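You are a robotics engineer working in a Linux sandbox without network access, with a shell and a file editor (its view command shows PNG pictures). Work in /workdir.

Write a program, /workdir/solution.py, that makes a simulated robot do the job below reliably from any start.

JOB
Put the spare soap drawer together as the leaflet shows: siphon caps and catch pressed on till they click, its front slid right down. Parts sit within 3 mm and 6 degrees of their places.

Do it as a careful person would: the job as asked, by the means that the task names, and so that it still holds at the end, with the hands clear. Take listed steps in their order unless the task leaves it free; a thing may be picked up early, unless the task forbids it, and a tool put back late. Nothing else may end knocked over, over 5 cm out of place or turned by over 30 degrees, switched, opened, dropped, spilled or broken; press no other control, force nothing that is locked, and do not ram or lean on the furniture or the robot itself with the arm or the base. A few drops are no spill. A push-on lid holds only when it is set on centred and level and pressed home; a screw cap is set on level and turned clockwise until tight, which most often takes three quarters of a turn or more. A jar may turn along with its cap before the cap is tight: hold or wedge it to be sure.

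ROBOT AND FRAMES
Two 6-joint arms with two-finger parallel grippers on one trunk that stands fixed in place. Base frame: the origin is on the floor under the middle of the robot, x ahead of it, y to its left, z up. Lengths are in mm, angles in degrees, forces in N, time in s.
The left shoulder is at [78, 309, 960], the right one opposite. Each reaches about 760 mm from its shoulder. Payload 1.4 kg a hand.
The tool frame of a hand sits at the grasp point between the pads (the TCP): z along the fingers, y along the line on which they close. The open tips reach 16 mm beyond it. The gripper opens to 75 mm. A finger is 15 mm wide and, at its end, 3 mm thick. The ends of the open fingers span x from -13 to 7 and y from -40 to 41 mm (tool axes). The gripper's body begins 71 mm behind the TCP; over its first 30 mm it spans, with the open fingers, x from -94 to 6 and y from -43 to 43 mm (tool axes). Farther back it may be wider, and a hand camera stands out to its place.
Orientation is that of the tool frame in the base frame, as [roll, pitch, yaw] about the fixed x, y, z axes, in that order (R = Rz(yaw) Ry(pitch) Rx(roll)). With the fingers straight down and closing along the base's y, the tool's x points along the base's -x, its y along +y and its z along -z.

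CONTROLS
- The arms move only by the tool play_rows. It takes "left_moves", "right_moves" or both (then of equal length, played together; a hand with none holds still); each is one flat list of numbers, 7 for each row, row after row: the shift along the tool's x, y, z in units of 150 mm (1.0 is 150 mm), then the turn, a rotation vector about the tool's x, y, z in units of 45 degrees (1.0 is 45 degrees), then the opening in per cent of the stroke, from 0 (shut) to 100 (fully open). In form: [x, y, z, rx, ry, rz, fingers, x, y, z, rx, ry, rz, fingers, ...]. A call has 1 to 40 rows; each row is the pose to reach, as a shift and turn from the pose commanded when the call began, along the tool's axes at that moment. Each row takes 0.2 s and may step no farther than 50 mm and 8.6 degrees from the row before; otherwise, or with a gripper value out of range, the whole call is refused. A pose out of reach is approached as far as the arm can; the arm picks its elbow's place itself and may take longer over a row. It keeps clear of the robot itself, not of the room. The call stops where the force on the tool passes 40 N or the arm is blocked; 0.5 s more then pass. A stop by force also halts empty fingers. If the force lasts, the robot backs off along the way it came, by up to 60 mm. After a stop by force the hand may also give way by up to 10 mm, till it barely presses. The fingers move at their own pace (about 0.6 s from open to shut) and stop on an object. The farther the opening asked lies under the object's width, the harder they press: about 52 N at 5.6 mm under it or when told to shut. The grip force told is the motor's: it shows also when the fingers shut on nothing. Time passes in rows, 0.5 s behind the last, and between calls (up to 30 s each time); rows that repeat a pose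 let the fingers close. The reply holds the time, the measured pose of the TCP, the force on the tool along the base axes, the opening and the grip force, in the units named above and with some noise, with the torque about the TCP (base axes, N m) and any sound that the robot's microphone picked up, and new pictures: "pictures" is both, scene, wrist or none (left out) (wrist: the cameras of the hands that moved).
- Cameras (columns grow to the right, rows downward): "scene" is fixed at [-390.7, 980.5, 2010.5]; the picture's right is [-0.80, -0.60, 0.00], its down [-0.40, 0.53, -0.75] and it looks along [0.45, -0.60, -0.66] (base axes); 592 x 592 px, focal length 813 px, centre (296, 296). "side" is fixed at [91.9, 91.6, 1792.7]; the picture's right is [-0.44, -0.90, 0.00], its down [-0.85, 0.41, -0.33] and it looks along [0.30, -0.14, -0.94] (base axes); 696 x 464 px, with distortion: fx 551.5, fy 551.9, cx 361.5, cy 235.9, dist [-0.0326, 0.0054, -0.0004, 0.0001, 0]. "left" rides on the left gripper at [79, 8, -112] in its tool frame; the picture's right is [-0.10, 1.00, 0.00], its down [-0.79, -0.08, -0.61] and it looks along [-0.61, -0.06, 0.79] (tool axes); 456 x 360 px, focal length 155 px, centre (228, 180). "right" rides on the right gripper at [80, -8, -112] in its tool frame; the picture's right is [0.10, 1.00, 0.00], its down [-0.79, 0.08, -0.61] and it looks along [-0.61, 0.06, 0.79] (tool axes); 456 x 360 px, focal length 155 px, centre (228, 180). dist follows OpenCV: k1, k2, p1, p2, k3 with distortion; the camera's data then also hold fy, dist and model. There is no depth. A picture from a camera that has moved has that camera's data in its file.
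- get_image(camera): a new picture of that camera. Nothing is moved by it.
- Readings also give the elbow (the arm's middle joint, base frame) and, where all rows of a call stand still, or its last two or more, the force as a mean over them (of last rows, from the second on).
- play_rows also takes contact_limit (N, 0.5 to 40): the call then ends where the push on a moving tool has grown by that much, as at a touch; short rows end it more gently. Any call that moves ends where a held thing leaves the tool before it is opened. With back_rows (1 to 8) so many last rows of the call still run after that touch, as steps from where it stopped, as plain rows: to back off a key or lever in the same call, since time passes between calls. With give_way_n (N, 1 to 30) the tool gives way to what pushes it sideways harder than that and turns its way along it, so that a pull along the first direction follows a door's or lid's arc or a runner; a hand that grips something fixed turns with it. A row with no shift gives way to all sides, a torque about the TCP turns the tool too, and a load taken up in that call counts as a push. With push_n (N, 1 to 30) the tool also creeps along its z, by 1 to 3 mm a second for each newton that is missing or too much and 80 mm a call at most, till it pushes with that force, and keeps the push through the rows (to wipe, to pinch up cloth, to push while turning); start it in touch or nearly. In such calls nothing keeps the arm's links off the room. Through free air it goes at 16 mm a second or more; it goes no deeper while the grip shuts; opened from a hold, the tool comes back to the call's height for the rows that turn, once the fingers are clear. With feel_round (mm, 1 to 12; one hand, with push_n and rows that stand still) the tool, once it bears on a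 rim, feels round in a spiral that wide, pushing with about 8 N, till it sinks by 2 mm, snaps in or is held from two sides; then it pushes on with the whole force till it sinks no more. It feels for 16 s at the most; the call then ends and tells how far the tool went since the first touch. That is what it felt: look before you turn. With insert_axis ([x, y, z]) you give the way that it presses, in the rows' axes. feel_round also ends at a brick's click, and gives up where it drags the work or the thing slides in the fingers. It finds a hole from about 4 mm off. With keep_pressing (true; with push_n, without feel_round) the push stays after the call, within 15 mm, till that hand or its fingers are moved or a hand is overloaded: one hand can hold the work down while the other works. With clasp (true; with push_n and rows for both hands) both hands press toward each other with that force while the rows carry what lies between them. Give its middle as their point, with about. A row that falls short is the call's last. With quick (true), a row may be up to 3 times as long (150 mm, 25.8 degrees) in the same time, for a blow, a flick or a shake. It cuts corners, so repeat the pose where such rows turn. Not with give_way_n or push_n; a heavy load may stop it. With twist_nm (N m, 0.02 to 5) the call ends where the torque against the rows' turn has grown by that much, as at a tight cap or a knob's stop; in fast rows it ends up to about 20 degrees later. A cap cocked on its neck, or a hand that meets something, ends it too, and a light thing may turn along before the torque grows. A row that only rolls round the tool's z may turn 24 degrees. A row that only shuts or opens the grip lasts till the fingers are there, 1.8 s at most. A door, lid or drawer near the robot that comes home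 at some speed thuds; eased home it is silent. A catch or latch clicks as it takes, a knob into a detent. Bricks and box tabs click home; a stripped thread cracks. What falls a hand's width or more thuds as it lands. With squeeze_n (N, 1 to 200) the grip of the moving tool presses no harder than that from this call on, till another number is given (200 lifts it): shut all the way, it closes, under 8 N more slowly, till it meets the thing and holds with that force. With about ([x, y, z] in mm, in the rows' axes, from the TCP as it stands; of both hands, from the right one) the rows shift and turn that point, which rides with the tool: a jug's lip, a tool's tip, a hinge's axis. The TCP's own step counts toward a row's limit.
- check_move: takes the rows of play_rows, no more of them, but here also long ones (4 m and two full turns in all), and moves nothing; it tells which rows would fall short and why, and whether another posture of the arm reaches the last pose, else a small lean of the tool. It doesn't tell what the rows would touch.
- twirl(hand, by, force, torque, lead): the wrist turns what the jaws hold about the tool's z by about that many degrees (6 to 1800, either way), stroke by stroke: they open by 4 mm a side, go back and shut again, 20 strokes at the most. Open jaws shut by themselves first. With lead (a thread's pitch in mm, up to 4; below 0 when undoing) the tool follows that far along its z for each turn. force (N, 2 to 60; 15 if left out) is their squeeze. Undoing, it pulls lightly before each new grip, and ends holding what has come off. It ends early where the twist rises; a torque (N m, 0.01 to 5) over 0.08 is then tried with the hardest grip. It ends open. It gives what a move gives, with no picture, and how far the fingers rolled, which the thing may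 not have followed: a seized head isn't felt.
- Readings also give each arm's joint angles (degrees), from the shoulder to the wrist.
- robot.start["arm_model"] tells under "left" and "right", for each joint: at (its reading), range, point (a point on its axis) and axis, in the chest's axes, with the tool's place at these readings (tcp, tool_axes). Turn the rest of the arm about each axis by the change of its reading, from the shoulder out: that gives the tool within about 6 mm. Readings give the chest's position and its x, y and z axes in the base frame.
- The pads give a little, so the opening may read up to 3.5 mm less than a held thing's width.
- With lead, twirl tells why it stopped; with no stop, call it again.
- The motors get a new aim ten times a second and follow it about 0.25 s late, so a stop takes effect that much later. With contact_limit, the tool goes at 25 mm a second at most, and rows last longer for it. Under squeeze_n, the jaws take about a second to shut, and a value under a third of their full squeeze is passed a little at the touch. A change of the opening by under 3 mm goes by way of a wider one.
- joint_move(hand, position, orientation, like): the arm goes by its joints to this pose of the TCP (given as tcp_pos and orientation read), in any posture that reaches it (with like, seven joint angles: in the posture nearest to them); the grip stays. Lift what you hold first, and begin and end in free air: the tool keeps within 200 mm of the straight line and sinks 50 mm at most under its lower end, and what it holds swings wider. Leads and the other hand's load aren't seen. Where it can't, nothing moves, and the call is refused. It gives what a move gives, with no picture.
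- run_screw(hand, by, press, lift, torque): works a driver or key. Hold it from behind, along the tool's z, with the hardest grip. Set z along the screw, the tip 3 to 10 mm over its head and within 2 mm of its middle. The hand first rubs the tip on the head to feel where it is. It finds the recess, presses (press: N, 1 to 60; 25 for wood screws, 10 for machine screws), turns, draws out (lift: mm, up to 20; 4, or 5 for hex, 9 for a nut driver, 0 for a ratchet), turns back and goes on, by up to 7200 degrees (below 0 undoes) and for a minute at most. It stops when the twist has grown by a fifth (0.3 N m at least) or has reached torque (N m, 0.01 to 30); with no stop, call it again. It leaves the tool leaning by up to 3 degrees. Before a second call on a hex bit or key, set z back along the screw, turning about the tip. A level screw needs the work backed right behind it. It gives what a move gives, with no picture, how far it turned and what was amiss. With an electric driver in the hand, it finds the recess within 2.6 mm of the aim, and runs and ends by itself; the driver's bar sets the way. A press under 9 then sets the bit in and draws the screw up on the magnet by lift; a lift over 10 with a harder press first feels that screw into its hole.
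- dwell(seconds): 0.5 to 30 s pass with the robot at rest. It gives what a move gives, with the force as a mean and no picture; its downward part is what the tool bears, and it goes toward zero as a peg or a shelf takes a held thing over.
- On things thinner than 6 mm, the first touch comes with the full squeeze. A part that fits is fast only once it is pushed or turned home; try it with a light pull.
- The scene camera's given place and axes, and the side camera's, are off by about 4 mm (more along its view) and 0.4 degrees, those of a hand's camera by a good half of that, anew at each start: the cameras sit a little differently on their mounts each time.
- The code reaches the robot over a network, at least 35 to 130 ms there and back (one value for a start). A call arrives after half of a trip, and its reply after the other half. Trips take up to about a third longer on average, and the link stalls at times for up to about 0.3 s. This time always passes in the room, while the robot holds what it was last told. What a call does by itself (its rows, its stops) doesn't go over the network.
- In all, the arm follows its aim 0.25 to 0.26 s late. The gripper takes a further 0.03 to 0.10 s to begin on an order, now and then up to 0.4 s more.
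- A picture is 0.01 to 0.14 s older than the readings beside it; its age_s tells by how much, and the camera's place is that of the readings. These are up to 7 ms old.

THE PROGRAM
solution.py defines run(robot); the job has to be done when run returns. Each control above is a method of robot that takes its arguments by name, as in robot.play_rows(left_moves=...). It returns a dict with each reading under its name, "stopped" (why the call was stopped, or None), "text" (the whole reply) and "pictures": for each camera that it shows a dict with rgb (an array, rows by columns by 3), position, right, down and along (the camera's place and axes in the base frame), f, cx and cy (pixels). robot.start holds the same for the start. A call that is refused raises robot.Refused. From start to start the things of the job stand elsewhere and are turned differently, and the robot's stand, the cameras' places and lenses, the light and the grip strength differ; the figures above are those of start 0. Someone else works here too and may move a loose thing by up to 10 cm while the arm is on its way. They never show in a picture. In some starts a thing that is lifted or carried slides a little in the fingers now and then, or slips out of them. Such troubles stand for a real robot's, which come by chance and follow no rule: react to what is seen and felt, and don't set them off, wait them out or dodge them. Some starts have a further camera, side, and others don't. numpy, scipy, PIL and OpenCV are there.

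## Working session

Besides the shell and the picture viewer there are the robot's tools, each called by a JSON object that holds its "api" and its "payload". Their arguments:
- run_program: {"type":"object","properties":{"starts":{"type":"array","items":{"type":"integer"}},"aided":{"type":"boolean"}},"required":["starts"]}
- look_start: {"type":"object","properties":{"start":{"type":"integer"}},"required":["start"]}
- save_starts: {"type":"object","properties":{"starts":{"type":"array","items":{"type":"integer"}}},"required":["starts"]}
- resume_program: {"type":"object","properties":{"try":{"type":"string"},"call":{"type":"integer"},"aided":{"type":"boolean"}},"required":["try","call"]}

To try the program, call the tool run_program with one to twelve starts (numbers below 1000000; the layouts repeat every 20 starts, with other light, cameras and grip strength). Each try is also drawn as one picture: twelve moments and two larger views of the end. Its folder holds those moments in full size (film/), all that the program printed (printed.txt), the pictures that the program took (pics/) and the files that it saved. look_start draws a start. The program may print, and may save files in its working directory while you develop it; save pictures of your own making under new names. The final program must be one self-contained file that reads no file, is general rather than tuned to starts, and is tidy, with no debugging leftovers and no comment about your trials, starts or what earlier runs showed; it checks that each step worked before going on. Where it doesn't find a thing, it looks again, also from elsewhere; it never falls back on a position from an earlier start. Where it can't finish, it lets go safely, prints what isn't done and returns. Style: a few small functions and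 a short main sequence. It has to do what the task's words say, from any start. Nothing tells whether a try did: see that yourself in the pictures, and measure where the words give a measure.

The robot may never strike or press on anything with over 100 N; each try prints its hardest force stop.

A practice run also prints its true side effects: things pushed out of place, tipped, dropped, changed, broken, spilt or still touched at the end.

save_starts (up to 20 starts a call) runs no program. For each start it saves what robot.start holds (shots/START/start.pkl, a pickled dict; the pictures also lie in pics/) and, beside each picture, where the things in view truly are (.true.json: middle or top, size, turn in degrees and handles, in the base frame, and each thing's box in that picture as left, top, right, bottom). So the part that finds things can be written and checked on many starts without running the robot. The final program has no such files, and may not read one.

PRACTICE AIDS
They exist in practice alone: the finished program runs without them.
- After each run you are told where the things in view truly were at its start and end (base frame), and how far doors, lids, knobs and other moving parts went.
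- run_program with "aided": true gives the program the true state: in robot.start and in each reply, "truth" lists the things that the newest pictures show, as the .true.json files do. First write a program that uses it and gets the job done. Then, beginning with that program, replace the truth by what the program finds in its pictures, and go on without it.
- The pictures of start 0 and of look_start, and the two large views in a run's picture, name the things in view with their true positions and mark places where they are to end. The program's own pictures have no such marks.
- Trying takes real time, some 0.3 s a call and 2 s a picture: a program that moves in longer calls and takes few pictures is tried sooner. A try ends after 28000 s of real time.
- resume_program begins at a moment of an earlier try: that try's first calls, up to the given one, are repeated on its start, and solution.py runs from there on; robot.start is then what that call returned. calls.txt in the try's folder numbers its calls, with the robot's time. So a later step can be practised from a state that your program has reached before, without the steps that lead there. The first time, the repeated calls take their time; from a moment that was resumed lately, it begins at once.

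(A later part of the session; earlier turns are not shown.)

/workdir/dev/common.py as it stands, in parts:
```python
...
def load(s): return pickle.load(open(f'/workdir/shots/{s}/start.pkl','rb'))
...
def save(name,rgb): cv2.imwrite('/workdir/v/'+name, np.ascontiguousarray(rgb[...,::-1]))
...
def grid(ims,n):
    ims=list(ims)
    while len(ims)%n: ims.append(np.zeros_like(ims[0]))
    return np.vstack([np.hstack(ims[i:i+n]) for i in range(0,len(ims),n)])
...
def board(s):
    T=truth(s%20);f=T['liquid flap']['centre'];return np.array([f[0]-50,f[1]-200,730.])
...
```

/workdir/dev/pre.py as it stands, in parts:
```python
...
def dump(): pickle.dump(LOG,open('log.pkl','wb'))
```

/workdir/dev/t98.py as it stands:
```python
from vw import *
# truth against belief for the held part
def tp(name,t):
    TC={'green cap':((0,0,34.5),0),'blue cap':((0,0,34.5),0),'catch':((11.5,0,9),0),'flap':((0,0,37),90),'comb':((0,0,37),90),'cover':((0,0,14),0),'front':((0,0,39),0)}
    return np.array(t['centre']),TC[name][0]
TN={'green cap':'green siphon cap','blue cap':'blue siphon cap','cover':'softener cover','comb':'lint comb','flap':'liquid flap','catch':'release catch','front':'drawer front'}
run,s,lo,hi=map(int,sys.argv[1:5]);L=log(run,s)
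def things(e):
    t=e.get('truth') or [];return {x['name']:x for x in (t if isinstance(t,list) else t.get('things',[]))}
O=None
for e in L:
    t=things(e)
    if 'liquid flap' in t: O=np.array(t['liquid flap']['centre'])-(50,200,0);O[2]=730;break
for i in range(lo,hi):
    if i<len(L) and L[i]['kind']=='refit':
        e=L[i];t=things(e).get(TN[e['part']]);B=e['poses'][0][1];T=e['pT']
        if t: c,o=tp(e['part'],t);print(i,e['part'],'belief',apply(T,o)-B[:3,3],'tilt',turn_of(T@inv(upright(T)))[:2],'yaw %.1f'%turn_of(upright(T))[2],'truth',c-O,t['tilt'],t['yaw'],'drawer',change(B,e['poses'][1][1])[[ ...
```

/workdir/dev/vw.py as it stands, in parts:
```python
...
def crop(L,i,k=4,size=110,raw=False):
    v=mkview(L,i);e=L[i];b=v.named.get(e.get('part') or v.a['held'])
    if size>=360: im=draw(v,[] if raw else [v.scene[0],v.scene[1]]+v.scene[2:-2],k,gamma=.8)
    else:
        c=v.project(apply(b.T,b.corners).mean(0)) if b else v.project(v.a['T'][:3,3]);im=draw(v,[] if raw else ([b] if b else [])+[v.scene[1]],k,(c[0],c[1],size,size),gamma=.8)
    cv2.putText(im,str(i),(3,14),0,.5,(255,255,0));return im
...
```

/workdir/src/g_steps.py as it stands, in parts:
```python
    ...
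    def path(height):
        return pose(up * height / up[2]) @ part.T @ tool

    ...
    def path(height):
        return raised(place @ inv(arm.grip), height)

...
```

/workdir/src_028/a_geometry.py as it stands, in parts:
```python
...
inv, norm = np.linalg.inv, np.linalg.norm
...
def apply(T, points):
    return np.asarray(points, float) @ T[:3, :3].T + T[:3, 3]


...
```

{"api": "run_program", "payload": {"starts": [5000,5004,5005,5006,5011,5012,5014,5015,5019,5016,5023,5039], "aided": true}}

```text
start 5000: the program ran to its end; ended at 1203 s after 702 calls; force stops 0; side effects: none; picture: runs/028_start5000/film.png
truly, at the start (base frame, mm): softener cover middle [441.0, 189.0, 751.0], turned -112.0 degrees; liquid flap middle [535.0, 120.0, 767.0], turned -90.0 degrees; lint comb middle [535.0, 195.0, 767.0], turned -90.0 degrees; drawer front middle [478.0, -385.0, 769.0], turned 46.0 degrees; blue siphon cap middle [534.0, -294.0, 764.0], turned 83.0 degrees; green siphon cap middle [490.0, -280.0, 764.0], turned -90.0 degrees; release catch middle [415.0, -287.0, 739.0], turned -90.0 degrees
truly, at the end (base frame, mm): softener cover middle [524.0, -135.0, 790.0], turned -90.0 degrees; liquid flap middle [461.0, -101.0, 771.0], turned -90.0 degrees; lint comb middle [460.0, 19.0, 771.0], turned -90.0 degrees; drawer front middle [489.0, -207.0, 770.0], turned -90.0 degrees; blue siphon cap middle [524.0, -105.0, 772.0], turned 144.0 degrees; green siphon cap middle [524.0, -20.0, 772.0], turned -59.0 degrees; release catch middle [523.0, 33.0, 794.0], turned -91.0 degrees

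start 5004: the program ran to its end; ended at 942 s after 542 calls; force stops 0; side effects: none; picture: runs/028_start5004/film.png
truly, at the start (base frame, mm): softener cover middle [335.0, 277.0, 740.0], turned -64.0 degrees; liquid flap middle [385.0, 120.0, 767.0], turned -90.0 degrees; lint comb middle [385.0, 195.0, 767.0], turned -90.0 degrees; drawer front middle [335.0, -364.0, 769.0], turned -90.0 degrees; blue siphon cap middle [405.0, -280.0, 764.0], turned -90.0 degrees; green siphon cap middle [340.0, -280.0, 764.0], turned -90.0 degrees; release catch middle [295.0, -274.0, 739.0], turned 143.0 degrees; spare soap drawer middle [335.0, -72.0, 762.0], turned -90.0 degrees; dark work board middle [335.0, -80.0, 734.0], turned -90.0 degrees; drawer leaflet middle [613.0, -57.0, 853.0], turned -80.0 degrees
truly, at the end (base frame, mm): softener cover middle [374.0, -136.0, 790.0], turned -90.0 degrees; liquid flap middle [310.0, -102.0, 771.0], turned -90.0 degrees; lint comb middle [309.0, 19.0, 771.0], turned -90.0 degrees; drawer front middle [338.0, -209.0, 770.0], turned -90.0 degrees; blue siphon cap middle [373.0, -106.0, 772.0], turned -59.0 degrees; green siphon cap middle [373.0, -21.0, 772.0], turned -45.0 degrees; release catch middle [373.0, 32.0, 794.0], turned -88.0 degrees; spare soap drawer middle [336.0, -72.0, 762.0], turned -90.0 degrees; dark work board middle [335.0, -80.0, 734.0], turned -90.0 degrees

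start 5005: the program ran to its end; ended at 1074 s after 626 calls; force stops 0; side effects: none; picture: runs/028_start5005/film.png
truly, at the start (base frame, mm): softener cover middle [504.0, 384.0, 734.0], turned 163.0 degrees; liquid flap middle [485.0, 220.0, 767.0], turned -90.0 degrees; lint comb middle [485.0, 295.0, 767.0], turned -90.0 degrees; drawer front middle [435.0, -264.0, 769.0], turned -90.0 degrees; blue siphon cap middle [488.0, -200.0, 764.0], turned -48.0 degrees; green siphon cap middle [440.0, -180.0, 764.0], turned -90.0 degrees; release catch middle [365.0, -186.0, 739.0], turned -90.0 degrees
truly, at the end (base frame, mm): softener cover middle [474.0, -35.0, 790.0], turned -90.0 degrees; liquid flap middle [410.0, 0.0, 771.0], turned -90.0 degrees; lint comb middle [409.0, 120.0, 771.0], turned -90.0 degrees; drawer front middle [436.0, -108.0, 770.0], turned -90.0 degrees; blue siphon cap middle [473.0, -5.0, 772.0], turned 9.0 degrees; green siphon cap middle [473.0, 80.0, 772.0], turned -59.0 degrees; release catch middle [473.0, 133.0, 794.0], turned -88.0 degrees

start 5006: the program ran to its end; ended at 858 s after 535 calls; force stops 0; side effects: none; picture: runs/028_start5006/film.png
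truly, at the start (base frame, mm): softener cover middle [360.0, 225.0, 749.0], turned -23.0 degrees; liquid flap middle [485.0, 220.0, 767.0], turned -90.0 degrees; lint comb middle [485.0, 295.0, 767.0], turned -90.0 degrees; drawer front middle [435.0, -264.0, 769.0], turned -90.0 degrees; blue siphon cap middle [505.0, -180.0, 764.0], turned -90.0 degrees; green siphon cap middle [440.0, -180.0, 764.0], turned -90.0 degrees; release catch middle [365.0, -186.0, 739.0], turned -90.0 degrees
truly, at the end (base frame, mm): softener cover middle [473.0, -35.0, 790.0], turned -90.0 degrees; liquid flap middle [410.0, 0.0, 771.0], turned -90.0 degrees; lint comb middle [409.0, 120.0, 771.0], turned -90.0 degrees; drawer front middle [437.0, -107.0, 770.0], turned -90.0 degrees; blue siphon cap middle [473.0, -5.0, 772.0], turned -74.0 degrees; green siphon cap middle [473.0, 80.0, 772.0], turned -75.0 degrees; release catch middle [472.0, 133.0, 794.0], turned -91.0 degrees

start 5011: the program ran to its end; ended at 1810 s after 1109 calls; force stops 0; side effects: none; picture: runs/028_start5011/film.png
truly, at the start (base frame, mm): softener cover middle [270.0, 316.0, 747.0], turned -74.0 degrees; liquid flap middle [385.0, 220.0, 767.0], turned -90.0 degrees; lint comb middle [385.0, 295.0, 767.0], turned -90.0 degrees; drawer front middle [342.0, -264.0, 769.0], turned 96.0 degrees; blue siphon cap middle [405.0, -180.0, 764.0], turned -90.0 degrees; green siphon cap middle [340.0, -180.0, 764.0], turned -90.0 degrees; release catch middle [278.0, -176.0, 739.0], turned 171.0 degrees; spare soap drawer middle [335.0, 28.0, 762.0], turned -90.0 degrees; dark work board middle [335.0, 20.0, 734.0], turned -90.0 degrees; drawer leaflet middle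 [597.0, -96.0, 853.0], turned -95.0 degrees
truly, at the end (base frame, mm): softener cover middle [375.0, -32.0, 790.0], turned -92.0 degrees; liquid flap middle [313.0, 2.0, 771.0], turned -91.0 degrees; lint comb middle [316.0, 123.0, 771.0], turned -91.0 degrees; drawer front middle [337.0, -105.0, 770.0], turned -91.0 degrees; blue siphon cap middle [376.0, -3.0, 772.0], turned -62.0 degrees; green siphon cap middle [378.0, 81.0, 772.0], turned -61.0 degrees; release catch middle [380.0, 134.0, 794.0], turned -90.0 degrees
truly, parts that move: brown mailer right inner wall turns from 90 (shut) to 0 (open) degrees: 0 at the start, 0 to 0 on the way, 0 at the end

start 5012: the program ran to its end; ended at 858 s after 543 calls; force stops 0; side effects: none; picture: runs/028_start5012/film.png
truly, at the start (base frame, mm): softener cover middle [332.0, 321.0, 741.0], turned -61.0 degrees; liquid flap middle [435.0, 170.0, 767.0], turned -90.0 degrees; lint comb middle [435.0, 245.0, 767.0], turned -90.0 degrees; drawer front middle [385.0, -314.0, 769.0], turned -90.0 degrees; blue siphon cap middle [455.0, -230.0, 764.0], turned -90.0 degrees; green siphon cap middle [390.0, -230.0, 764.0], turned -90.0 degrees; release catch middle [348.0, -237.0, 739.0], turned 121.0 degrees
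truly, at the end (base frame, mm): softener cover middle [424.0, -86.0, 790.0], turned -90.0 degrees; liquid flap middle [360.0, -52.0, 771.0], turned -90.0 degrees; lint comb middle [360.0, 68.0, 771.0], turned -90.0 degrees; drawer front middle [388.0, -159.0, 770.0], turned -90.0 degrees; blue siphon cap middle [424.0, -56.0, 772.0], turned -75.0 degrees; green siphon cap middle [423.0, 29.0, 772.0], turned -60.0 degrees; release catch middle [423.0, 81.0, 794.0], turned -90.0 degrees

start 5014: the program ran to its end; ended at 1067 s after 668 calls; force stops 0; side effects: none; picture: runs/028_start5014/film.png
truly, at the start (base frame, mm): softener cover middle [473.0, 378.0, 740.0], turned 34.0 degrees; liquid flap middle [435.0, 220.0, 767.0], turned -90.0 degrees; lint comb middle [435.0, 295.0, 767.0], turned -90.0 degrees; drawer front middle [385.0, -264.0, 769.0], turned -90.0 degrees; blue siphon cap middle [455.0, -180.0, 764.0], turned -90.0 degrees; green siphon cap middle [390.0, -180.0, 764.0], turned -90.0 degrees; release catch middle [315.0, -186.0, 739.0], turned -90.0 degrees; spare soap drawer middle [385.0, 29.0, 762.0], turned -90.0 degrees; dark work board middle [385.0, 20.0, 734.0], turned -90.0 degrees; drawer leaflet middle [667.0, -23.0, 853.0], turned -101.0 degrees
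truly, at the end (base frame, mm): softener cover middle [423.0, -36.0, 790.0], turned -90.0 degrees; liquid flap middle [360.0, -2.0, 771.0], turned -90.0 degrees; lint comb middle [359.0, 118.0, 771.0], turned -90.0 degrees; drawer front middle [387.0, -108.0, 770.0], turned -90.0 degrees; blue siphon cap middle [423.0, -6.0, 772.0], turned -60.0 degrees; green siphon cap middle [423.0, 79.0, 772.0], turned -59.0 degrees; release catch middle [423.0, 132.0, 794.0], turned -88.0 degrees

start 5015: the program ran to its end; ended at 1122 s after 626 calls; force stops 0; side effects: none; picture: runs/028_start5015/film.png
truly, at the start (base frame, mm): softener cover middle [285.0, 340.0, 751.0], turned -77.0 degrees; liquid flap middle [385.0, 270.0, 767.0], turned -90.0 degrees; lint comb middle [385.0, 345.0, 767.0], turned -90.0 degrees; drawer front middle [346.0, -240.0, 769.0], turned 84.0 degrees; blue siphon cap middle [405.0, -130.0, 764.0], turned -90.0 degrees; green siphon cap middle [359.0, -113.0, 764.0], turned 154.0 degrees; release catch middle [265.0, -137.0, 739.0], turned -90.0 degrees; spare soap drawer middle [335.0, 78.0, 762.0], turned -90.0 degrees; dark work board middle [335.0, 70.0, 734.0], turned -90.0 degrees; drawer leaflet middle [615.0, 113.0, 853.0], turned -102.0 degrees
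truly, at the end (base frame, mm): softener cover middle [374.0, 15.0, 790.0], turned -90.0 degrees; liquid flap middle [309.0, 49.0, 771.0], turned -90.0 degrees; lint comb middle [309.0, 170.0, 771.0], turned -89.0 degrees; drawer front middle [337.0, -58.0, 770.0], turned -90.0 degrees; blue siphon cap middle [373.0, 45.0, 772.0], turned -75.0 degrees; green siphon cap middle [372.0, 130.0, 772.0], turned 150.0 degrees; release catch middle [372.0, 183.0, 794.0], turned -91.0 degrees; spare soap drawer middle [336.0, 78.0, 762.0], turned -90.0 degrees; dark work board middle [335.0, 70.0, 734.0], turned -90.0 degrees

start 5019: the program ran to its end; ended at 1234 s after 761 calls; force stops 0; side effects: none; picture: runs/028_start5019/film.png
truly, at the start (base frame, mm): softener cover middle [282.0, 140.0, 750.0], turned -121.0 degrees; liquid flap middle [435.0, 120.0, 767.0], turned -90.0 degrees; lint comb middle [435.0, 195.0, 767.0], turned -90.0 degrees; drawer front middle [402.0, -378.0, 769.0], turned -58.0 degrees; blue siphon cap middle [455.0, -280.0, 764.0], turned -90.0 degrees; green siphon cap middle [390.0, -280.0, 764.0], turned -90.0 degrees; release catch middle [352.0, -262.0, 739.0], turned 108.0 degrees; spare soap drawer middle [385.0, -72.0, 762.0], turned -90.0 degrees; dark work board middle [385.0, -80.0, 734.0], turned -90.0 degrees; drawer leaflet middle [656.0, -23.0, 853.0], turned -96.0 degrees
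truly, at the end (base frame, mm): softener cover middle [424.0, -136.0, 790.0], turned -90.0 degrees; liquid flap middle [361.0, -102.0, 771.0], turned -90.0 degrees; lint comb middle [360.0, 19.0, 771.0], turned -90.0 degrees; drawer front middle [388.0, -209.0, 770.0], turned -90.0 degrees; blue siphon cap middle [424.0, -106.0, 772.0], turned -59.0 degrees; green siphon cap middle [423.0, -21.0, 772.0], turned -45.0 degrees; release catch middle [423.0, 32.0, 794.0], turned -90.0 degrees; spare soap drawer middle [387.0, -72.0, 762.0], turned -90.0 degrees; dark work board middle [385.0, -80.0, 734.0], turned -90.0 degrees

start 5016: the program ran to its end; ended at 1176 s after 682 calls; force stops 0; side effects: none; picture: runs/028_start5016/film.png
truly, at the start (base frame, mm): softener cover middle [230.0, 265.0, 749.0], turned -110.0 degrees; liquid flap middle [385.0, 220.0, 767.0], turned -90.0 degrees; lint comb middle [385.0, 295.0, 767.0], turned -90.0 degrees; drawer front middle [325.0, -283.0, 769.0], turned 89.0 degrees; blue siphon cap middle [405.0, -180.0, 764.0], turned -90.0 degrees; green siphon cap middle [340.0, -180.0, 764.0], turned -90.0 degrees; release catch middle [265.0, -186.0, 739.0], turned -90.0 degrees; spare soap drawer middle [335.0, 29.0, 762.0], turned -90.0 degrees; dark work board middle [335.0, 20.0, 734.0], turned -90.0 degrees; drawer leaflet middle [586.0, -56.0, 853.0], turned -95.0 degrees
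truly, at the end (base frame, mm): softener cover middle [372.0, -34.0, 790.0], turned -90.0 degrees; liquid flap middle [309.0, 1.0, 771.0], turned -90.0 degrees; lint comb middle [310.0, 121.0, 771.0], turned -90.0 degrees; drawer front middle [336.0, -106.0, 770.0], turned -90.0 degrees; blue siphon cap middle [372.0, -4.0, 772.0], turned -18.0 degrees; green siphon cap middle [373.0, 81.0, 772.0], turned -62.0 degrees; release catch middle [372.0, 134.0, 794.0], turned -91.0 degrees

start 5023: the program ran to its end; ended at 1026 s after 590 calls; force stops 0; side effects: none; picture: runs/028_start5023/film.png
truly, at the start (base frame, mm): softener cover middle [234.0, 383.0, 744.0], turned -128.0 degrees; liquid flap middle [385.0, 270.0, 767.0], turned -90.0 degrees; lint comb middle [385.0, 345.0, 767.0], turned -90.0 degrees; drawer front middle [348.0, -230.0, 769.0], turned -55.0 degrees; blue siphon cap middle [405.0, -130.0, 764.0], turned -90.0 degrees; green siphon cap middle [340.0, -130.0, 764.0], turned -90.0 degrees; release catch middle [273.0, -117.0, 739.0], turned -84.0 degrees; spare soap drawer middle [335.0, 79.0, 762.0], turned -90.0 degrees; dark work board middle [335.0, 70.0, 734.0], turned -90.0 degrees; drawer leaflet middle [608.0, 159.0, 853.0], turned -95.0 degrees
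truly, at the end (base frame, mm): softener cover middle [372.0, 15.0, 790.0], turned -90.0 degrees; liquid flap middle [309.0, 50.0, 771.0], turned -90.0 degrees; lint comb middle [309.0, 170.0, 771.0], turned -90.0 degrees; drawer front middle [335.0, -57.0, 770.0], turned -90.0 degrees; blue siphon cap middle [372.0, 45.0, 772.0], turned -75.0 degrees; green siphon cap middle [372.0, 130.0, 772.0], turned -60.0 degrees; release catch middle [372.0, 183.0, 794.0], turned -89.0 degrees; spare soap drawer middle [335.0, 79.0, 762.0], turned -90.0 degrees; dark work board middle [335.0, 70.0, 734.0], turned -90.0 degrees

start 5039: the program ran to its end; ended at 852 s after 516 calls; force stops 0; side effects: none; picture: runs/028_start5039/film.png
truly, at the start (base frame, mm): softener cover middle [282.0, 140.0, 750.0], turned -121.0 degrees; liquid flap middle [435.0, 120.0, 767.0], turned -90.0 degrees; lint comb middle [435.0, 195.0, 767.0], turned -90.0 degrees; drawer front middle [402.0, -378.0, 769.0], turned -58.0 degrees; blue siphon cap middle [455.0, -280.0, 764.0], turned -90.0 degrees; green siphon cap middle [390.0, -280.0, 764.0], turned -90.0 degrees; release catch middle [352.0, -262.0, 739.0], turned 108.0 degrees; spare soap drawer middle [385.0, -72.0, 762.0], turned -90.0 degrees; dark work board middle [385.0, -80.0, 734.0], turned -90.0 degrees; drawer leaflet middle [656.0, -23.0, 853.0], turned -96.0 degrees
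truly, at the end (base frame, mm): softener cover middle [423.0, -136.0, 790.0], turned -90.0 degrees; liquid flap middle [360.0, -102.0, 771.0], turned -90.0 degrees; lint comb middle [360.0, 19.0, 771.0], turned -90.0 degrees; drawer front middle [386.0, -209.0, 770.0], turned -90.0 degrees; blue siphon cap middle [423.0, -106.0, 772.0], turned -60.0 degrees; green siphon cap middle [423.0, -21.0, 772.0], turned 0.0 degrees; release catch middle [423.0, 31.0, 794.0], turned -90.0 degrees; spare soap drawer middle [386.0, -72.0, 762.0], turned -90.0 degrees; dark work board middle [385.0, -80.0, 734.0], turned -90.0 degrees
```

```bash
cd /workdir/dev; ls ../runs/028_start5011; python lg.py 28 | cut -c1-700
```

```text
calls.txt
film
film.png
log.pkl
pics
printed.txt
solution.py
== start 5000 t 1203 cpu 189
 <2 board 0.81> F11catch:0.81 F12front:0.85 F21cover:0.97t7
#24 green r5: s102:-1.2*
#113 blue  r4: r117:0.00 TROUBLE118 it is not where it was F131blue :0.73
#134 blue  r4: s217:-0.8*
#228 cover l4 STOP:
#281 cover r4: G313[-2.3 4.0 -3.3] s359:0.9
#369 comb l4: s453:0.3
#464 flap l11: s553:-0.9
#564 catch r3 STOP:
#613 catch l7: g645[-2.4 0.4 -0.1] g661[-2.5 0.5 -0.1] s677:-0.8*
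#688 front r5 STOP:
#737 front r5: g763[-2.8 -0.2 -0.6] g776[-2.8 -0.2 -0.4] s816:0.5
== start 5004 t 942 cpu 159
 <3 board 0.87> F12catch:0.91 F13front:0.80?0.81 F22cover:0.98t6 F32front:0.62
#35 green r3: s117:-0.7*
#128 blue  r3: r132:0.42 s200:-1.1*
#210 cover l8: L213[0.8 0.4][1.6 1.2 0.2]!2 s291:-0.5
#302 comb l3: s380:-0.4
#390 flap l4: s468:0.6
#479 catch r4: U501[-0.2 1.1 -4.4] TROUBLE502 the hand is caught on something F516catch:0.92
#519 catch r7: U537[0.1 1.7 -2.6] s575:-3.0*
#585 front r5: s652:2.4 seat[-0.8 -0.2 2.0]
== start 5005 t 1074 cpu 212
 <3 board 0.78> F12catch:0.92 F13front:0.85 F22cover:0.95
#25 green r7: s110:-0.7*
#121 blue  r4: r125:0.00 TROUBLE126 it is not where it was F139blue :0.74
#142 blue  r4: s218:-1.1*
#229 cover l4 STOP: r233:0.00 TROUBLE234 it is not where it was F248cover:0.89
#251 cover l6 STOP: L280[0.0 0.0][0.0 0.0 0.0]!6
#299 cover l7: L302[0.0 0.0][0.0 0.0 0.0]!6 s377:-2.1
#388 comb l3: s468:0.7
#477 flap l4: s554:-0.2
#565 catch l9: s624:-0.9*
#634 front r5: s721:0.5
== start 5006 t 858 cpu 114
 <3 board 0.71> F12catch:0.93 F13front:0.80?0.73 F22cover:0.96t12
#25 green r7: s96:0.6*
#107 blue  r4: s182:-1.3*
#193 cover l7: U239[-0.8 0.7 -2.5] s271:-1.3
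#281 comb l3: s337:50.5 s374:-0.4
#383 flap l4: s461:-0.9
#472 catch l9: s530:-0.3*
#539 front r5: s594:55.3 s613:54.9 s657:0.2
== start 5011 t 1810 cpu 218
 <3 board 0.68> F12catch:0.85 F13front:0.85 F22cover:0.96t7
#25 green r4: s102:-0.3*
#113 blue  r3: r117:0.44 s183:0.4*
#194 cover l5: G224[-0.6 4.9 0.4] G235[-1.2 2.2 0.3] s268:-1.4
#278 comb l3: s349:-0.4
#358 flap l3: s433:-0.1
#443 catch r4 STOP:
#493 catch r7: r497:0.53 r526:0.50 r544:0.53 s595:-3.6 r608:0.43 s655:-3.0 r664:0.49 s714:-3.6 r721:0.49 s775:-4.0 r783:0.45 s836:-3.7 r844:0.44 s895:-4.8 r903:0.47 U913[0.6 1.3 2.4] s954:-3.5 r963:0.50 s1005:-6.0 TROUBLE1007 it does not go in r1015:0.44 F1037catch:0.79?0.83 F1056catch:0.80?0.70t21
#1059 catch r13: s1122:-1.9*
#1133 front r10 STOP:
#1176 front r5: s1232:55.2 s1267:2.3
== start 5012 t 858 cpu 114
 <2 board 0.77> F11catch:0.75 F12front:0.71 F21cover:0.97t6
#24 green r4: s105:0.0*
#116 blue  r4: s188:-0.5*
#199 cover l8: s275:9.5 s316:-0.0
#327 comb l3: s404:1.4
#413 flap l4: s493:0.4
#504 catch r7: s565:-1.9*
#576 front r5: s655:1.3
== start 5014 t 1067 cpu 116
 <3 board 0.77> F12catch:0.91 F13front:0.83 F22cover:0.93t6
#25 green r5: s104:0.1*
#115 blue  r4: s194:0.1*
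#205 cover l4: s271:9.1 s303:7.3 s341:6.9 s382:4.1 G391[1.4 4.2 1.7] s421:7.6 s459:-0.9
#469 comb l3: s546:-0.1
#555 flap l3: s631:0.3
#641 catch l7: s702:8.1 s721:-1.1*
#730 front r5: s805:1.9
== start 5015 t 1122 cpu 229
 <3 board 0.70> F12catch:0.92 F13front:0.83?0.80 F22cover:0.97t8 F33front:0.69
#36 green l5: r41:0.00 TROUBLE42 it is not where it was F65green:0.70
#68 green l4: s140:0.6*
#149 blue  r4: s227:-1.0*
#238 cover l4: s317:-0.7
#328 comb l3: s406:-0.0
#415 flap l3: s492:-0.1
#502 catch l4: s554:-0.3*
#563 front r26 STOP: TROUBLE579 a finger came down on something F592front:0.85
#595 front r5 STOP:
#639 front r5: s722:1.9
== start 5016 t 1176 cpu 225
 <3 board 0.75> L4[0.6 0.7][16.8 -5.0 2.2]!3 L6[0.7 0.8][4.2 -1.2 -2.8]!2 L10[0.8 0.5][-0.6 2.5 -0.2]!2 F12catch:0.73 F13front:0.58?0.72 L19[0.6 0.9][5.3 0.3 -0.7]!2 F22cover:0.61t20
#25 green r4: L28[0.9 0.7][-4.7 6.6 8.9]!2 s105:0.6*
#115 blue  r3: r119:0.27 TROUBLE120 it is not where it was F133blue :0.78
#136 blue  r3: s211:-1.2*
#222 cover l13 STOP:
#272 cover l4: s345:9.6 s378:-0.6
#389 comb l3: s462:2.1
#471 flap l3: s546:0.7
#556 catch l6: s613:8.1 s634:-1.1*
#643 front r5 STOP: TROUBLE648 it is not where it was F661front:0.83
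#664 front r8 STOP:
#708 front r5: G739[3.5 6.0 0.9] s793:-5.6
== start 5019 t 1234 cpu 170
 <3 board 0.77> F12catch:0.85 F13front:0.81 F22cover:0.96t16
#25 green r4: s100:-0.6*
#111 blue  r3: s188:-1.1*
#198 cover l9: s278:-1.1
#289 comb l3: s366:0.0
#376 flap l4: s467:-0.8 seat[-0.1 -1.6 -0.0]
#478 catch r7: g508[-4.7 0.2 -0.1] g520[-3.0 0.4 0.1] s536:8.1 g543[-3.3 0.4 -0.0] s562:7.1 g569[-3.0 0.4 0.0] s581:7.8 g587[-2.7 0.4 0.1] s603:7.0 g611[-3.1 0.4 -0.0] s626:7.7 g632[-3.1 0.6 0.1] s649:7.5 g658[-3.2 0.3 -0.0] s676:7.5 g686[-2.8 0.4 0.1] s702:8.2 TROUBLE704 it does not go in g711[-2.8 0.2 0.1] r712:0.54 F736catch:0.87t26
#739 catch r6 STOP:
#792 catch r4: s847:-1.6*
#857 front r5: s928:1.1
== start 5023 t 1026 cpu 181
 <3 board 0.82> F12catch:0.95 F13front:0.84 F22cover:0.94
#25 green l4: s98:-0.6*
#108 blue  r4: s177:0.6*
#188 cover l8 STOP:
#238 cover l3: s308:9.1 s341:-1.6
#352 comb l3: s428:0.0
#437 flap l3: s513:-0.5
#523 catch l4: r528:0.00 TROUBLE529 it is not where it was F553catch:0.87
#556 catch l19: s616:-0.2*
#625 front r5: s703:0.1
== start 5039 t 852 cpu 109
 <3 board 0.79> F12catch:0.86 F13front:0.84 F22cover:0.96t16
#25 green r4: s94:-0.3*
#105 blue  r3: s174:-0.8*
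#185 cover l9: s273:-0.7
#284 comb l3: s347:53.2 s384:2.7
#394 flap l4: s478:-0.5
#489 catch r7: s549:-2.1*
#559 front r5: s628:1.1
```

```bash
cd /workdir/dev && python t98.py 28 5011 443 680; python t98.py 28 5019 478 600; python lg.py 28 5019 1 478 545 | cut -c1-1500;  python lg.py 28 5011 1 443 610 | cut -c1-1500; python - <<'E'
from vw import *
ims=[]
for s in (5011,5019):
    L=log(28,s);lo={5011:493,5019:478}[s]
    ii=[i for i in range(lo,lo+130) if L[i]['kind']=='refit'][:4]
    ims+=[crop(L,i,4,90) for i in ii]
    ims+=[crop(L,i,4,90,True) for i in ii]
save('a.png',grid(ims,4))
E
```

```text
447 catch belief [ -57.05 -195.9     9.43] tilt [ 0.06 -0.01] yaw 170.7 truth [ -57. -196.    9.] 0 171.0 drawer [-0.09  0.3   0.1 ]
456 catch belief [ -57.63 -196.11    9.43] tilt [ 0.06 -0.06] yaw 170.8 truth [ -57. -196.    9.] 0 171.0 drawer [-0.09  0.3   0.1 ]
476 catch belief [  47.73 -355.75   34.35] tilt [ 0.88 -1.04] yaw -154.8 truth [  49. -355.   32.] 1 -155.0 drawer [-0.02  0.28  0.1 ]
497 catch belief [  42.11 -359.51   -2.73] tilt [0.05 0.21] yaw -152.7 truth [  40. -361.   -3.] 30 -156.0 drawer [0.04 0.29 0.1 ]
506 catch belief [  41.44 -357.88   -2.56] tilt [0.03 0.2 ] yaw -152.5 truth [  40. -361.   -3.] 30 -156.0 drawer [0.04 0.29 0.1 ]
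526 catch belief [ 37.47 107.55 104.14] tilt [-0.53 -0.36] yaw -88.5 truth [ 35. 102. 105.] 28 -90.0 drawer [0.63 0.36 0.08]
544 catch belief [ 36.02 112.65  77.27] tilt [-0.18 -0.11] yaw -92.0 truth [ 35. 108.  78.] 28 -92.0 drawer [1.02 0.31 0.07]
608 catch belief [ 38.44 114.66  79.95] tilt [ 0.08 -0.34] yaw -89.6 truth [ 37. 108.  80.] 29 -90.0 drawer [ 1.28  0.32 -0.04]
664 catch belief [ 38.01 112.52  76.81] tilt [-0.15  0.1 ] yaw -89.8 truth [ 37. 107.  77.] 28 -91.0 drawer [ 1.83 -0.1  -0.12]
482 catch belief [ -32.27 -183.06    9.37] tilt [0.06 0.05] yaw 108.8 truth [ -33. -182.    9.] 0 109.0 drawer [ 0.19 -1.48  0.07]
491 catch belief [ -32.76 -183.92    9.64] tilt [0.12 0.06] yaw 109.1 truth [ -33. -182.    9.] 0 109.0 drawer [ 0.19 -1.48  0.07]
509 catch belief [ 38.16 111.6  107.81] tilt [-0.2 -0.5] yaw -89.4 truth [ 38. 105. 111.] 11 -88.0 drawer [ 0.75 -1.4   0.14]
521 catch belief [ 36.02 110.34  78.22] tilt [-0.12  0.34] yaw -88.4 truth [ 36. 106.  82.] 11 -88.0 drawer [ 1.2  -1.44  0.16]
544 catch belief [ 37.85 111.98  78.47] tilt [0.14 0.06] yaw -90.0 truth [ 38. 107.  82.] 11 -89.0 drawer [ 1.52 -1.31  0.22]
570 catch belief [ 38.04 112.09  79.61] tilt [0.07 0.05] yaw -89.4 truth [ 38. 107.  84.] 11 -89.0 drawer [ 1.59 -1.28  0.21]
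588 catch belief [ 36.6  109.91  76.35] tilt [-0.35  0.45] yaw -90.4 truth [ 36. 106.  80.] 11 -89.0 drawer [ 1.59 -1.18  0.18]
== start 5019 t 1234 cpu 170

#478 catch r7: L481[0.9 0.9][1.5 0.3 1.8] r482:0.92 L490[1.0 1.0][0.0 0.0 0.0] r491:0.88 w17.2 L507[0.9 1.0][-1.0 -3.0 -1.2] g508[-4.7 0.2 -0.1][-1.2 4.0 -1.1][0.66 0.50] r509:0.66 L519[0.9 1.0][-0.1 1.6 -0.4] g520[-3.0 0.4 0.1][0.7 4.4 0.2][0.76 0.69] r521:0.76 s536:8.1 L542[0.9 1.0][0.6 1.2 -0.7] g543[-3.3 0.4 -0.0][0.8 4.1 0.5][0.64 0.66] r544:0.64
== start 5011 t 1810 cpu 218

#443 catch r4 STOP: L446[0.9 0.7][2.3 -1.0 0.6] r447:0.85 L455[1.0 1.0][0.0 0.0 0.0] r456:0.84 w16.8 L474[1.0 0.6][0.4 2.6 1.3] g475[1.1 -0.5 -0.1][-2.6 3.4 -2.3][0.82 0.76] r476:0.82
#493 catch r7: L496[1.0 0.6][-1.4 -1.6 -2.1] r497:0.53 L505[1.0 1.0][0.0 0.0 0.0] r506:0.58 w17.0 L524[0.9 0.8][-2.2 -1.5 -3.3] g525[1.4 -0.3 0.0][-1.3 4.8 -4.1][0.50 0.41] r526:0.50 U541[-0.3 0.7 0.5] L542[0.9 0.8][-1.0 1.6 -0.3] g543[1.5 -0.2 0.0][-2.4 4.7 -6.7][0.53 0.50] r544:0.53 s595:-3.6 L606[0.9 0.9][-0.4 0.5 1.0] g607[0.6 -0.0 0.0][-2.6 5.0 -7.5][0.43 0.49] r608:0.43
```

View /workdir/v/a.png

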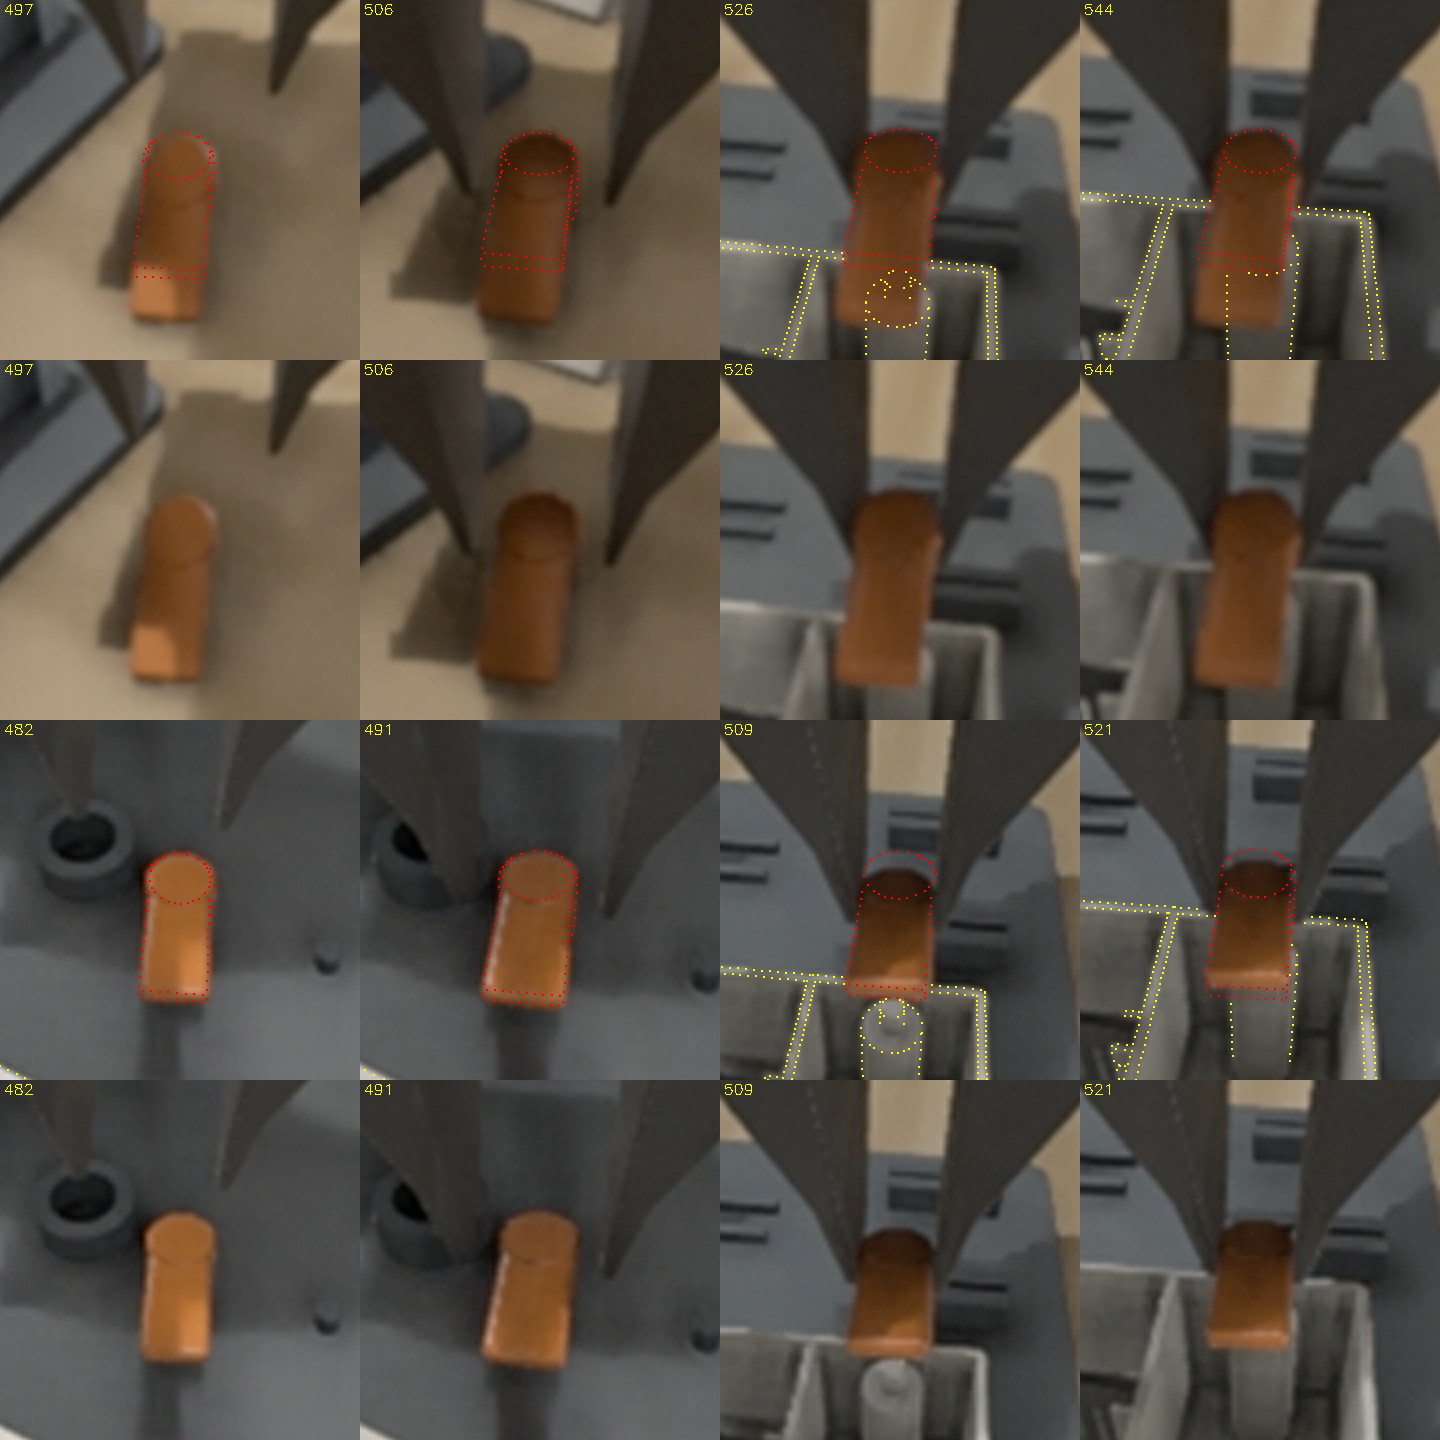

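```bash
cd /workdir/dev && rm finds.pkl && cat > t102.py <<'E'
# collects confirm / sharpen / grip / seat views with truth
from vw import *
TN={'green cap':'green siphon cap','blue cap':'blue siphon cap','cover':'softener cover','comb':'lint comb','flap':'liquid flap','catch':'release catch','front':'drawer front'}
TC={'green cap':(0,0,34.5),'blue cap':(0,0,34.5),'catch':(11.5,0,9),'flap':(0,0,37),'comb':(0,0,37),'cover':(0,0,14),'front':(0,0,39)}
def things(e):
    t=e.get('truth') or [];return {x['name']:x for x in (t if isinstance(t,list) else t.get('things',[]))}
if __name__=='__main__':
  out=[]
  for d in sorted(glob.glob('/workdir/runs/*')):
    run=int(d.split('/')[-1][:3]);s=int(d.split('start')[-1])
    if run<int(sys.argv[1]) or not os.path.exists(d+'/log.pkl'): continue
    L=pickle.load(open(d+'/log.pkl','rb'));O=board(s)
    for i,e in enumerate(L):
        if e['kind']!='refit' or e['pT'] is None: continue
        n=e['part'];t=things(e).get(TN[n])
        kind='grip' if L[i-1]['kind']=='grip' else 'sharpen' if 'moved' in e else 'seat' if i+1<len(L) and L[i+1]['kind']=='seated' else 'confirm'
        if not t: continue
        T=e['pT'];err=apply(T,TC[n])-e['poses'][0][1][:3,3]-(t['centre']-O)
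        out.append(dict(run=run,s=s,i=i,part=n,kind=kind,share=e['shares'][0],err=err,tilt=np.degrees(np.arccos(min(1,T[2,2]))),ttilt=t['tilt'],t=t,g=L[i-1] if kind=='grip' else None))
  pickle.dump(out,open('refits.pkl','wb'))
E
python t102.py 19; python - <<'E'
import pickle,numpy as np
np.set_printoptions(suppress=True,linewidth=200,precision=2)
R=pickle.load(open('refits.pkl','rb'))
for kind in ('confirm','grip'):
  for n in ('green cap','blue cap','cover','comb','flap','catch','front'):
    r=[x for x in R if x['kind']==kind and x['part']==n]
    bad=[x for x in r if np.linalg.norm(x['err'])>4 or abs(x['tilt']-x['ttilt'])>5];good=[x for x in r if not any(x is b for b in bad)]
    print(kind,n,len(good),'good shares',np.percentile([x['share'] for x in good],[0,2,5,10,50]),'err rms',np.sqrt(np.mean([x['err']**2 for x in good],0)))
    seen=set()
    for x in bad:
        if x['share']>.29 and (x['run'],x['s']) not in seen: seen.add((x['run'],x['s']));print('     ',x['run'],x['s'],x['i'],'%.2f'%x['share'],x['err'].round(1),round(x['tilt']),x['ttilt'],'n',sum((y['run'],y['s'])==(x['run'],x['s']) for y in bad))
E
```

```text
confirm green cap 63 good shares [0.63 0.63 0.64 0.65 0.79] err rms [1.01 0.58 0.96]
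      19 2005 31 0.77 [-1.2  1.5  4.1] 2 0 n 1
      25 14 128 0.56 [-4.   1.6 -0.1] 90 90 n 7
      25 9 209 0.61 [-5.2 11.2  6.6] 19 32 n 4
      26 15 93 0.62 [-1.4  3.2 -4.3] 97 108 n 2
      26 9 30 0.82 [-1.1 -0.6  5. ] 1 0 n 1
confirm blue cap 41 good shares [0.27 0.39 0.44 0.63 0.74] err rms [0.53 0.8  0.87]
      25 12 372 0.83 [-3.9 -4.9 -1.9] 89 90 n 1
confirm cover 51 good shares [0.84 0.85 0.85 0.86 0.92] err rms [0.62 0.71 0.86]
      28 5005 303 0.92 [-5.   0.8  0.6] 1 0 n 2
confirm comb 36 good shares [0.71 0.72 0.73 0.77 0.84] err rms [0.26 0.16 0.06]
confirm flap 36 good shares [0.67 0.68 0.69 0.73 0.83] err rms [0.16 0.14 0.06]
      19 2010 545 0.85 [ 2.  -4.1 -3.9] 2 0 n 1
confirm catch 47 good shares [0.62 0.69 0.7  0.72 0.84] err rms [0.47 1.23 0.72]
      27 3008 479 0.86 [ 0.5 -3.8  3.4] 2 0 n 1
      28 5011 497 0.53 [2.1 1.5 0.3] 0 30 n 2
confirm front 107 good shares [0.   0.   0.59 0.67 0.81] err rms [0.79 0.9  1.28]
      20 1 75 0.64 [  0.1 -18.3 -15. ] 99 100 n 3
      22 0 68 0.73 [-3.8 -6.3  5.5] 89 90 n 1
      23 4 228 0.84 [5.4 3.6 3.1] 66 66 n 3
      23 5 73 0.56 [0.3 8.8 4.5] 108 65 n 1
      23 7 104 0.61 [-1.5 -0.2  1.2] 99 82 n 6
      24 1 123 0.55 [-25.9 -17.3  20.2] 6 90 n 3
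      24 13 83 0.68 [0.5 0.1 4.9] 89 90 n 3
      24 8 240 0.62 [-0.1 -8.9  0.7] 0 1 n 2
      28 5000 741 0.84 [ 0.4 -4.2  0.4] 0 0 n 1
      28 5016 647 0.85 [ 0.  -1.3 -3.9] 2 0 n 1
grip green cap 96 good shares [0.55 0.59 0.6  0.65 0.77] err rms [1.28 1.33 0.84]
      25 10 116 0.83 [0.8 0.6 0.6] 1 7 n 1
      25 12 117 0.88 [ 0.3 -4.7 -0.8] 89 90 n 1
      25 14 163 0.47 [ 23.6 -13.   -0.1] 3 13 n 11
      25 9 114 0.86 [ 2.3 -5.7 -0.7] 91 91 n 12
      26 14 121 0.77 [-1.5  0.9 -3.6] 91 92 n 1
      26 15 125 0.52 [-3.8 -1.  -4. ] 90 102 n 3
      26 9 113 0.72 [ 0.9 -4.6  2.2] 90 91 n 1
      28 5016 75 0.66 [0.4 4.  1.4] 0 1 n 1
grip blue cap 77 good shares [0.66 0.68 0.7  0.72 0.8 ] err rms [1.24 0.79 1.  ]
      28 5016 174 0.73 [ 0.6  4.6 -2.2] 1 2 n 1
grip cover 105 good shares [0.63 0.67 0.68 0.71 0.78] err rms [0.9  0.81 0.89]
      19 2001 237 0.90 [-2.   3.5 -4.8] 1 1 n 1
      28 5005 282 0.88 [-4.3 -1.9  0. ] 1 1 n 1
      28 5011 236 0.81 [-0.1 -2.5 -4.3] 0 3 n 1
grip comb 72 good shares [0.74 0.77 0.78 0.79 0.86] err rms [1.1  0.54 0.98]
      27 3021 363 0.79 [2.1 0.1 6.3] 0 1 n 2
      28 5039 320 0.79 [-0.3 -0.1  4.2] 1 1 n 1
grip flap 72 good shares [0.66 0.68 0.69 0.73 0.8 ] err rms [0.94 0.53 0.58]
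      19 2010 571 0.72 [ 2.4  1.3 -5.3] 1 1 n 2
grip catch 83 good shares [0.47 0.58 0.61 0.64 0.75] err rms [0.66 1.69 1.08]
      27 3008 508 0.77 [ 1.4 -4.2  2.4] 0 3 n 1
      28 5011 526 0.50 [ 2.5  5.5 -0.9] 1 28 n 10
      28 5019 509 0.66 [ 0.2  6.6 -3.2] 1 11 n 10
grip front 126 good shares [0.53 0.56 0.58 0.6  0.72] err rms [0.68 0.79 1.32]
      20 1 155 0.69 [ -2.2 -15.3   3.1] 2 3 n 1
      22 0 47 0.39 [2.5 1.2 4.7] 90 87 n 2
      24 1 260 0.81 [2.8 0.9 4.5] 2 3 n 1
      24 11 157 0.76 [ 1.2 -1.6  3.5] 1 1 n 1
      24 13 120 0.68 [4.5 0.1 3.4] 97 97 n 1
      24 8 157 0.82 [ 0.3 -0.3  4.5] 3 2 n 2
      27 3007 798 0.65 [0.3 0.1 6.6] 1 1 n 3
      27 3016 638 0.68 [-0.1  8.   1.1] 0 1 n 2
      28 5011 1164 0.67 [ 0.2 -0.7  5.5] 2 1 n 1
      28 5016 740 0.72 [ 0.7 -0.3 -6.7] 1 0 n 2
```

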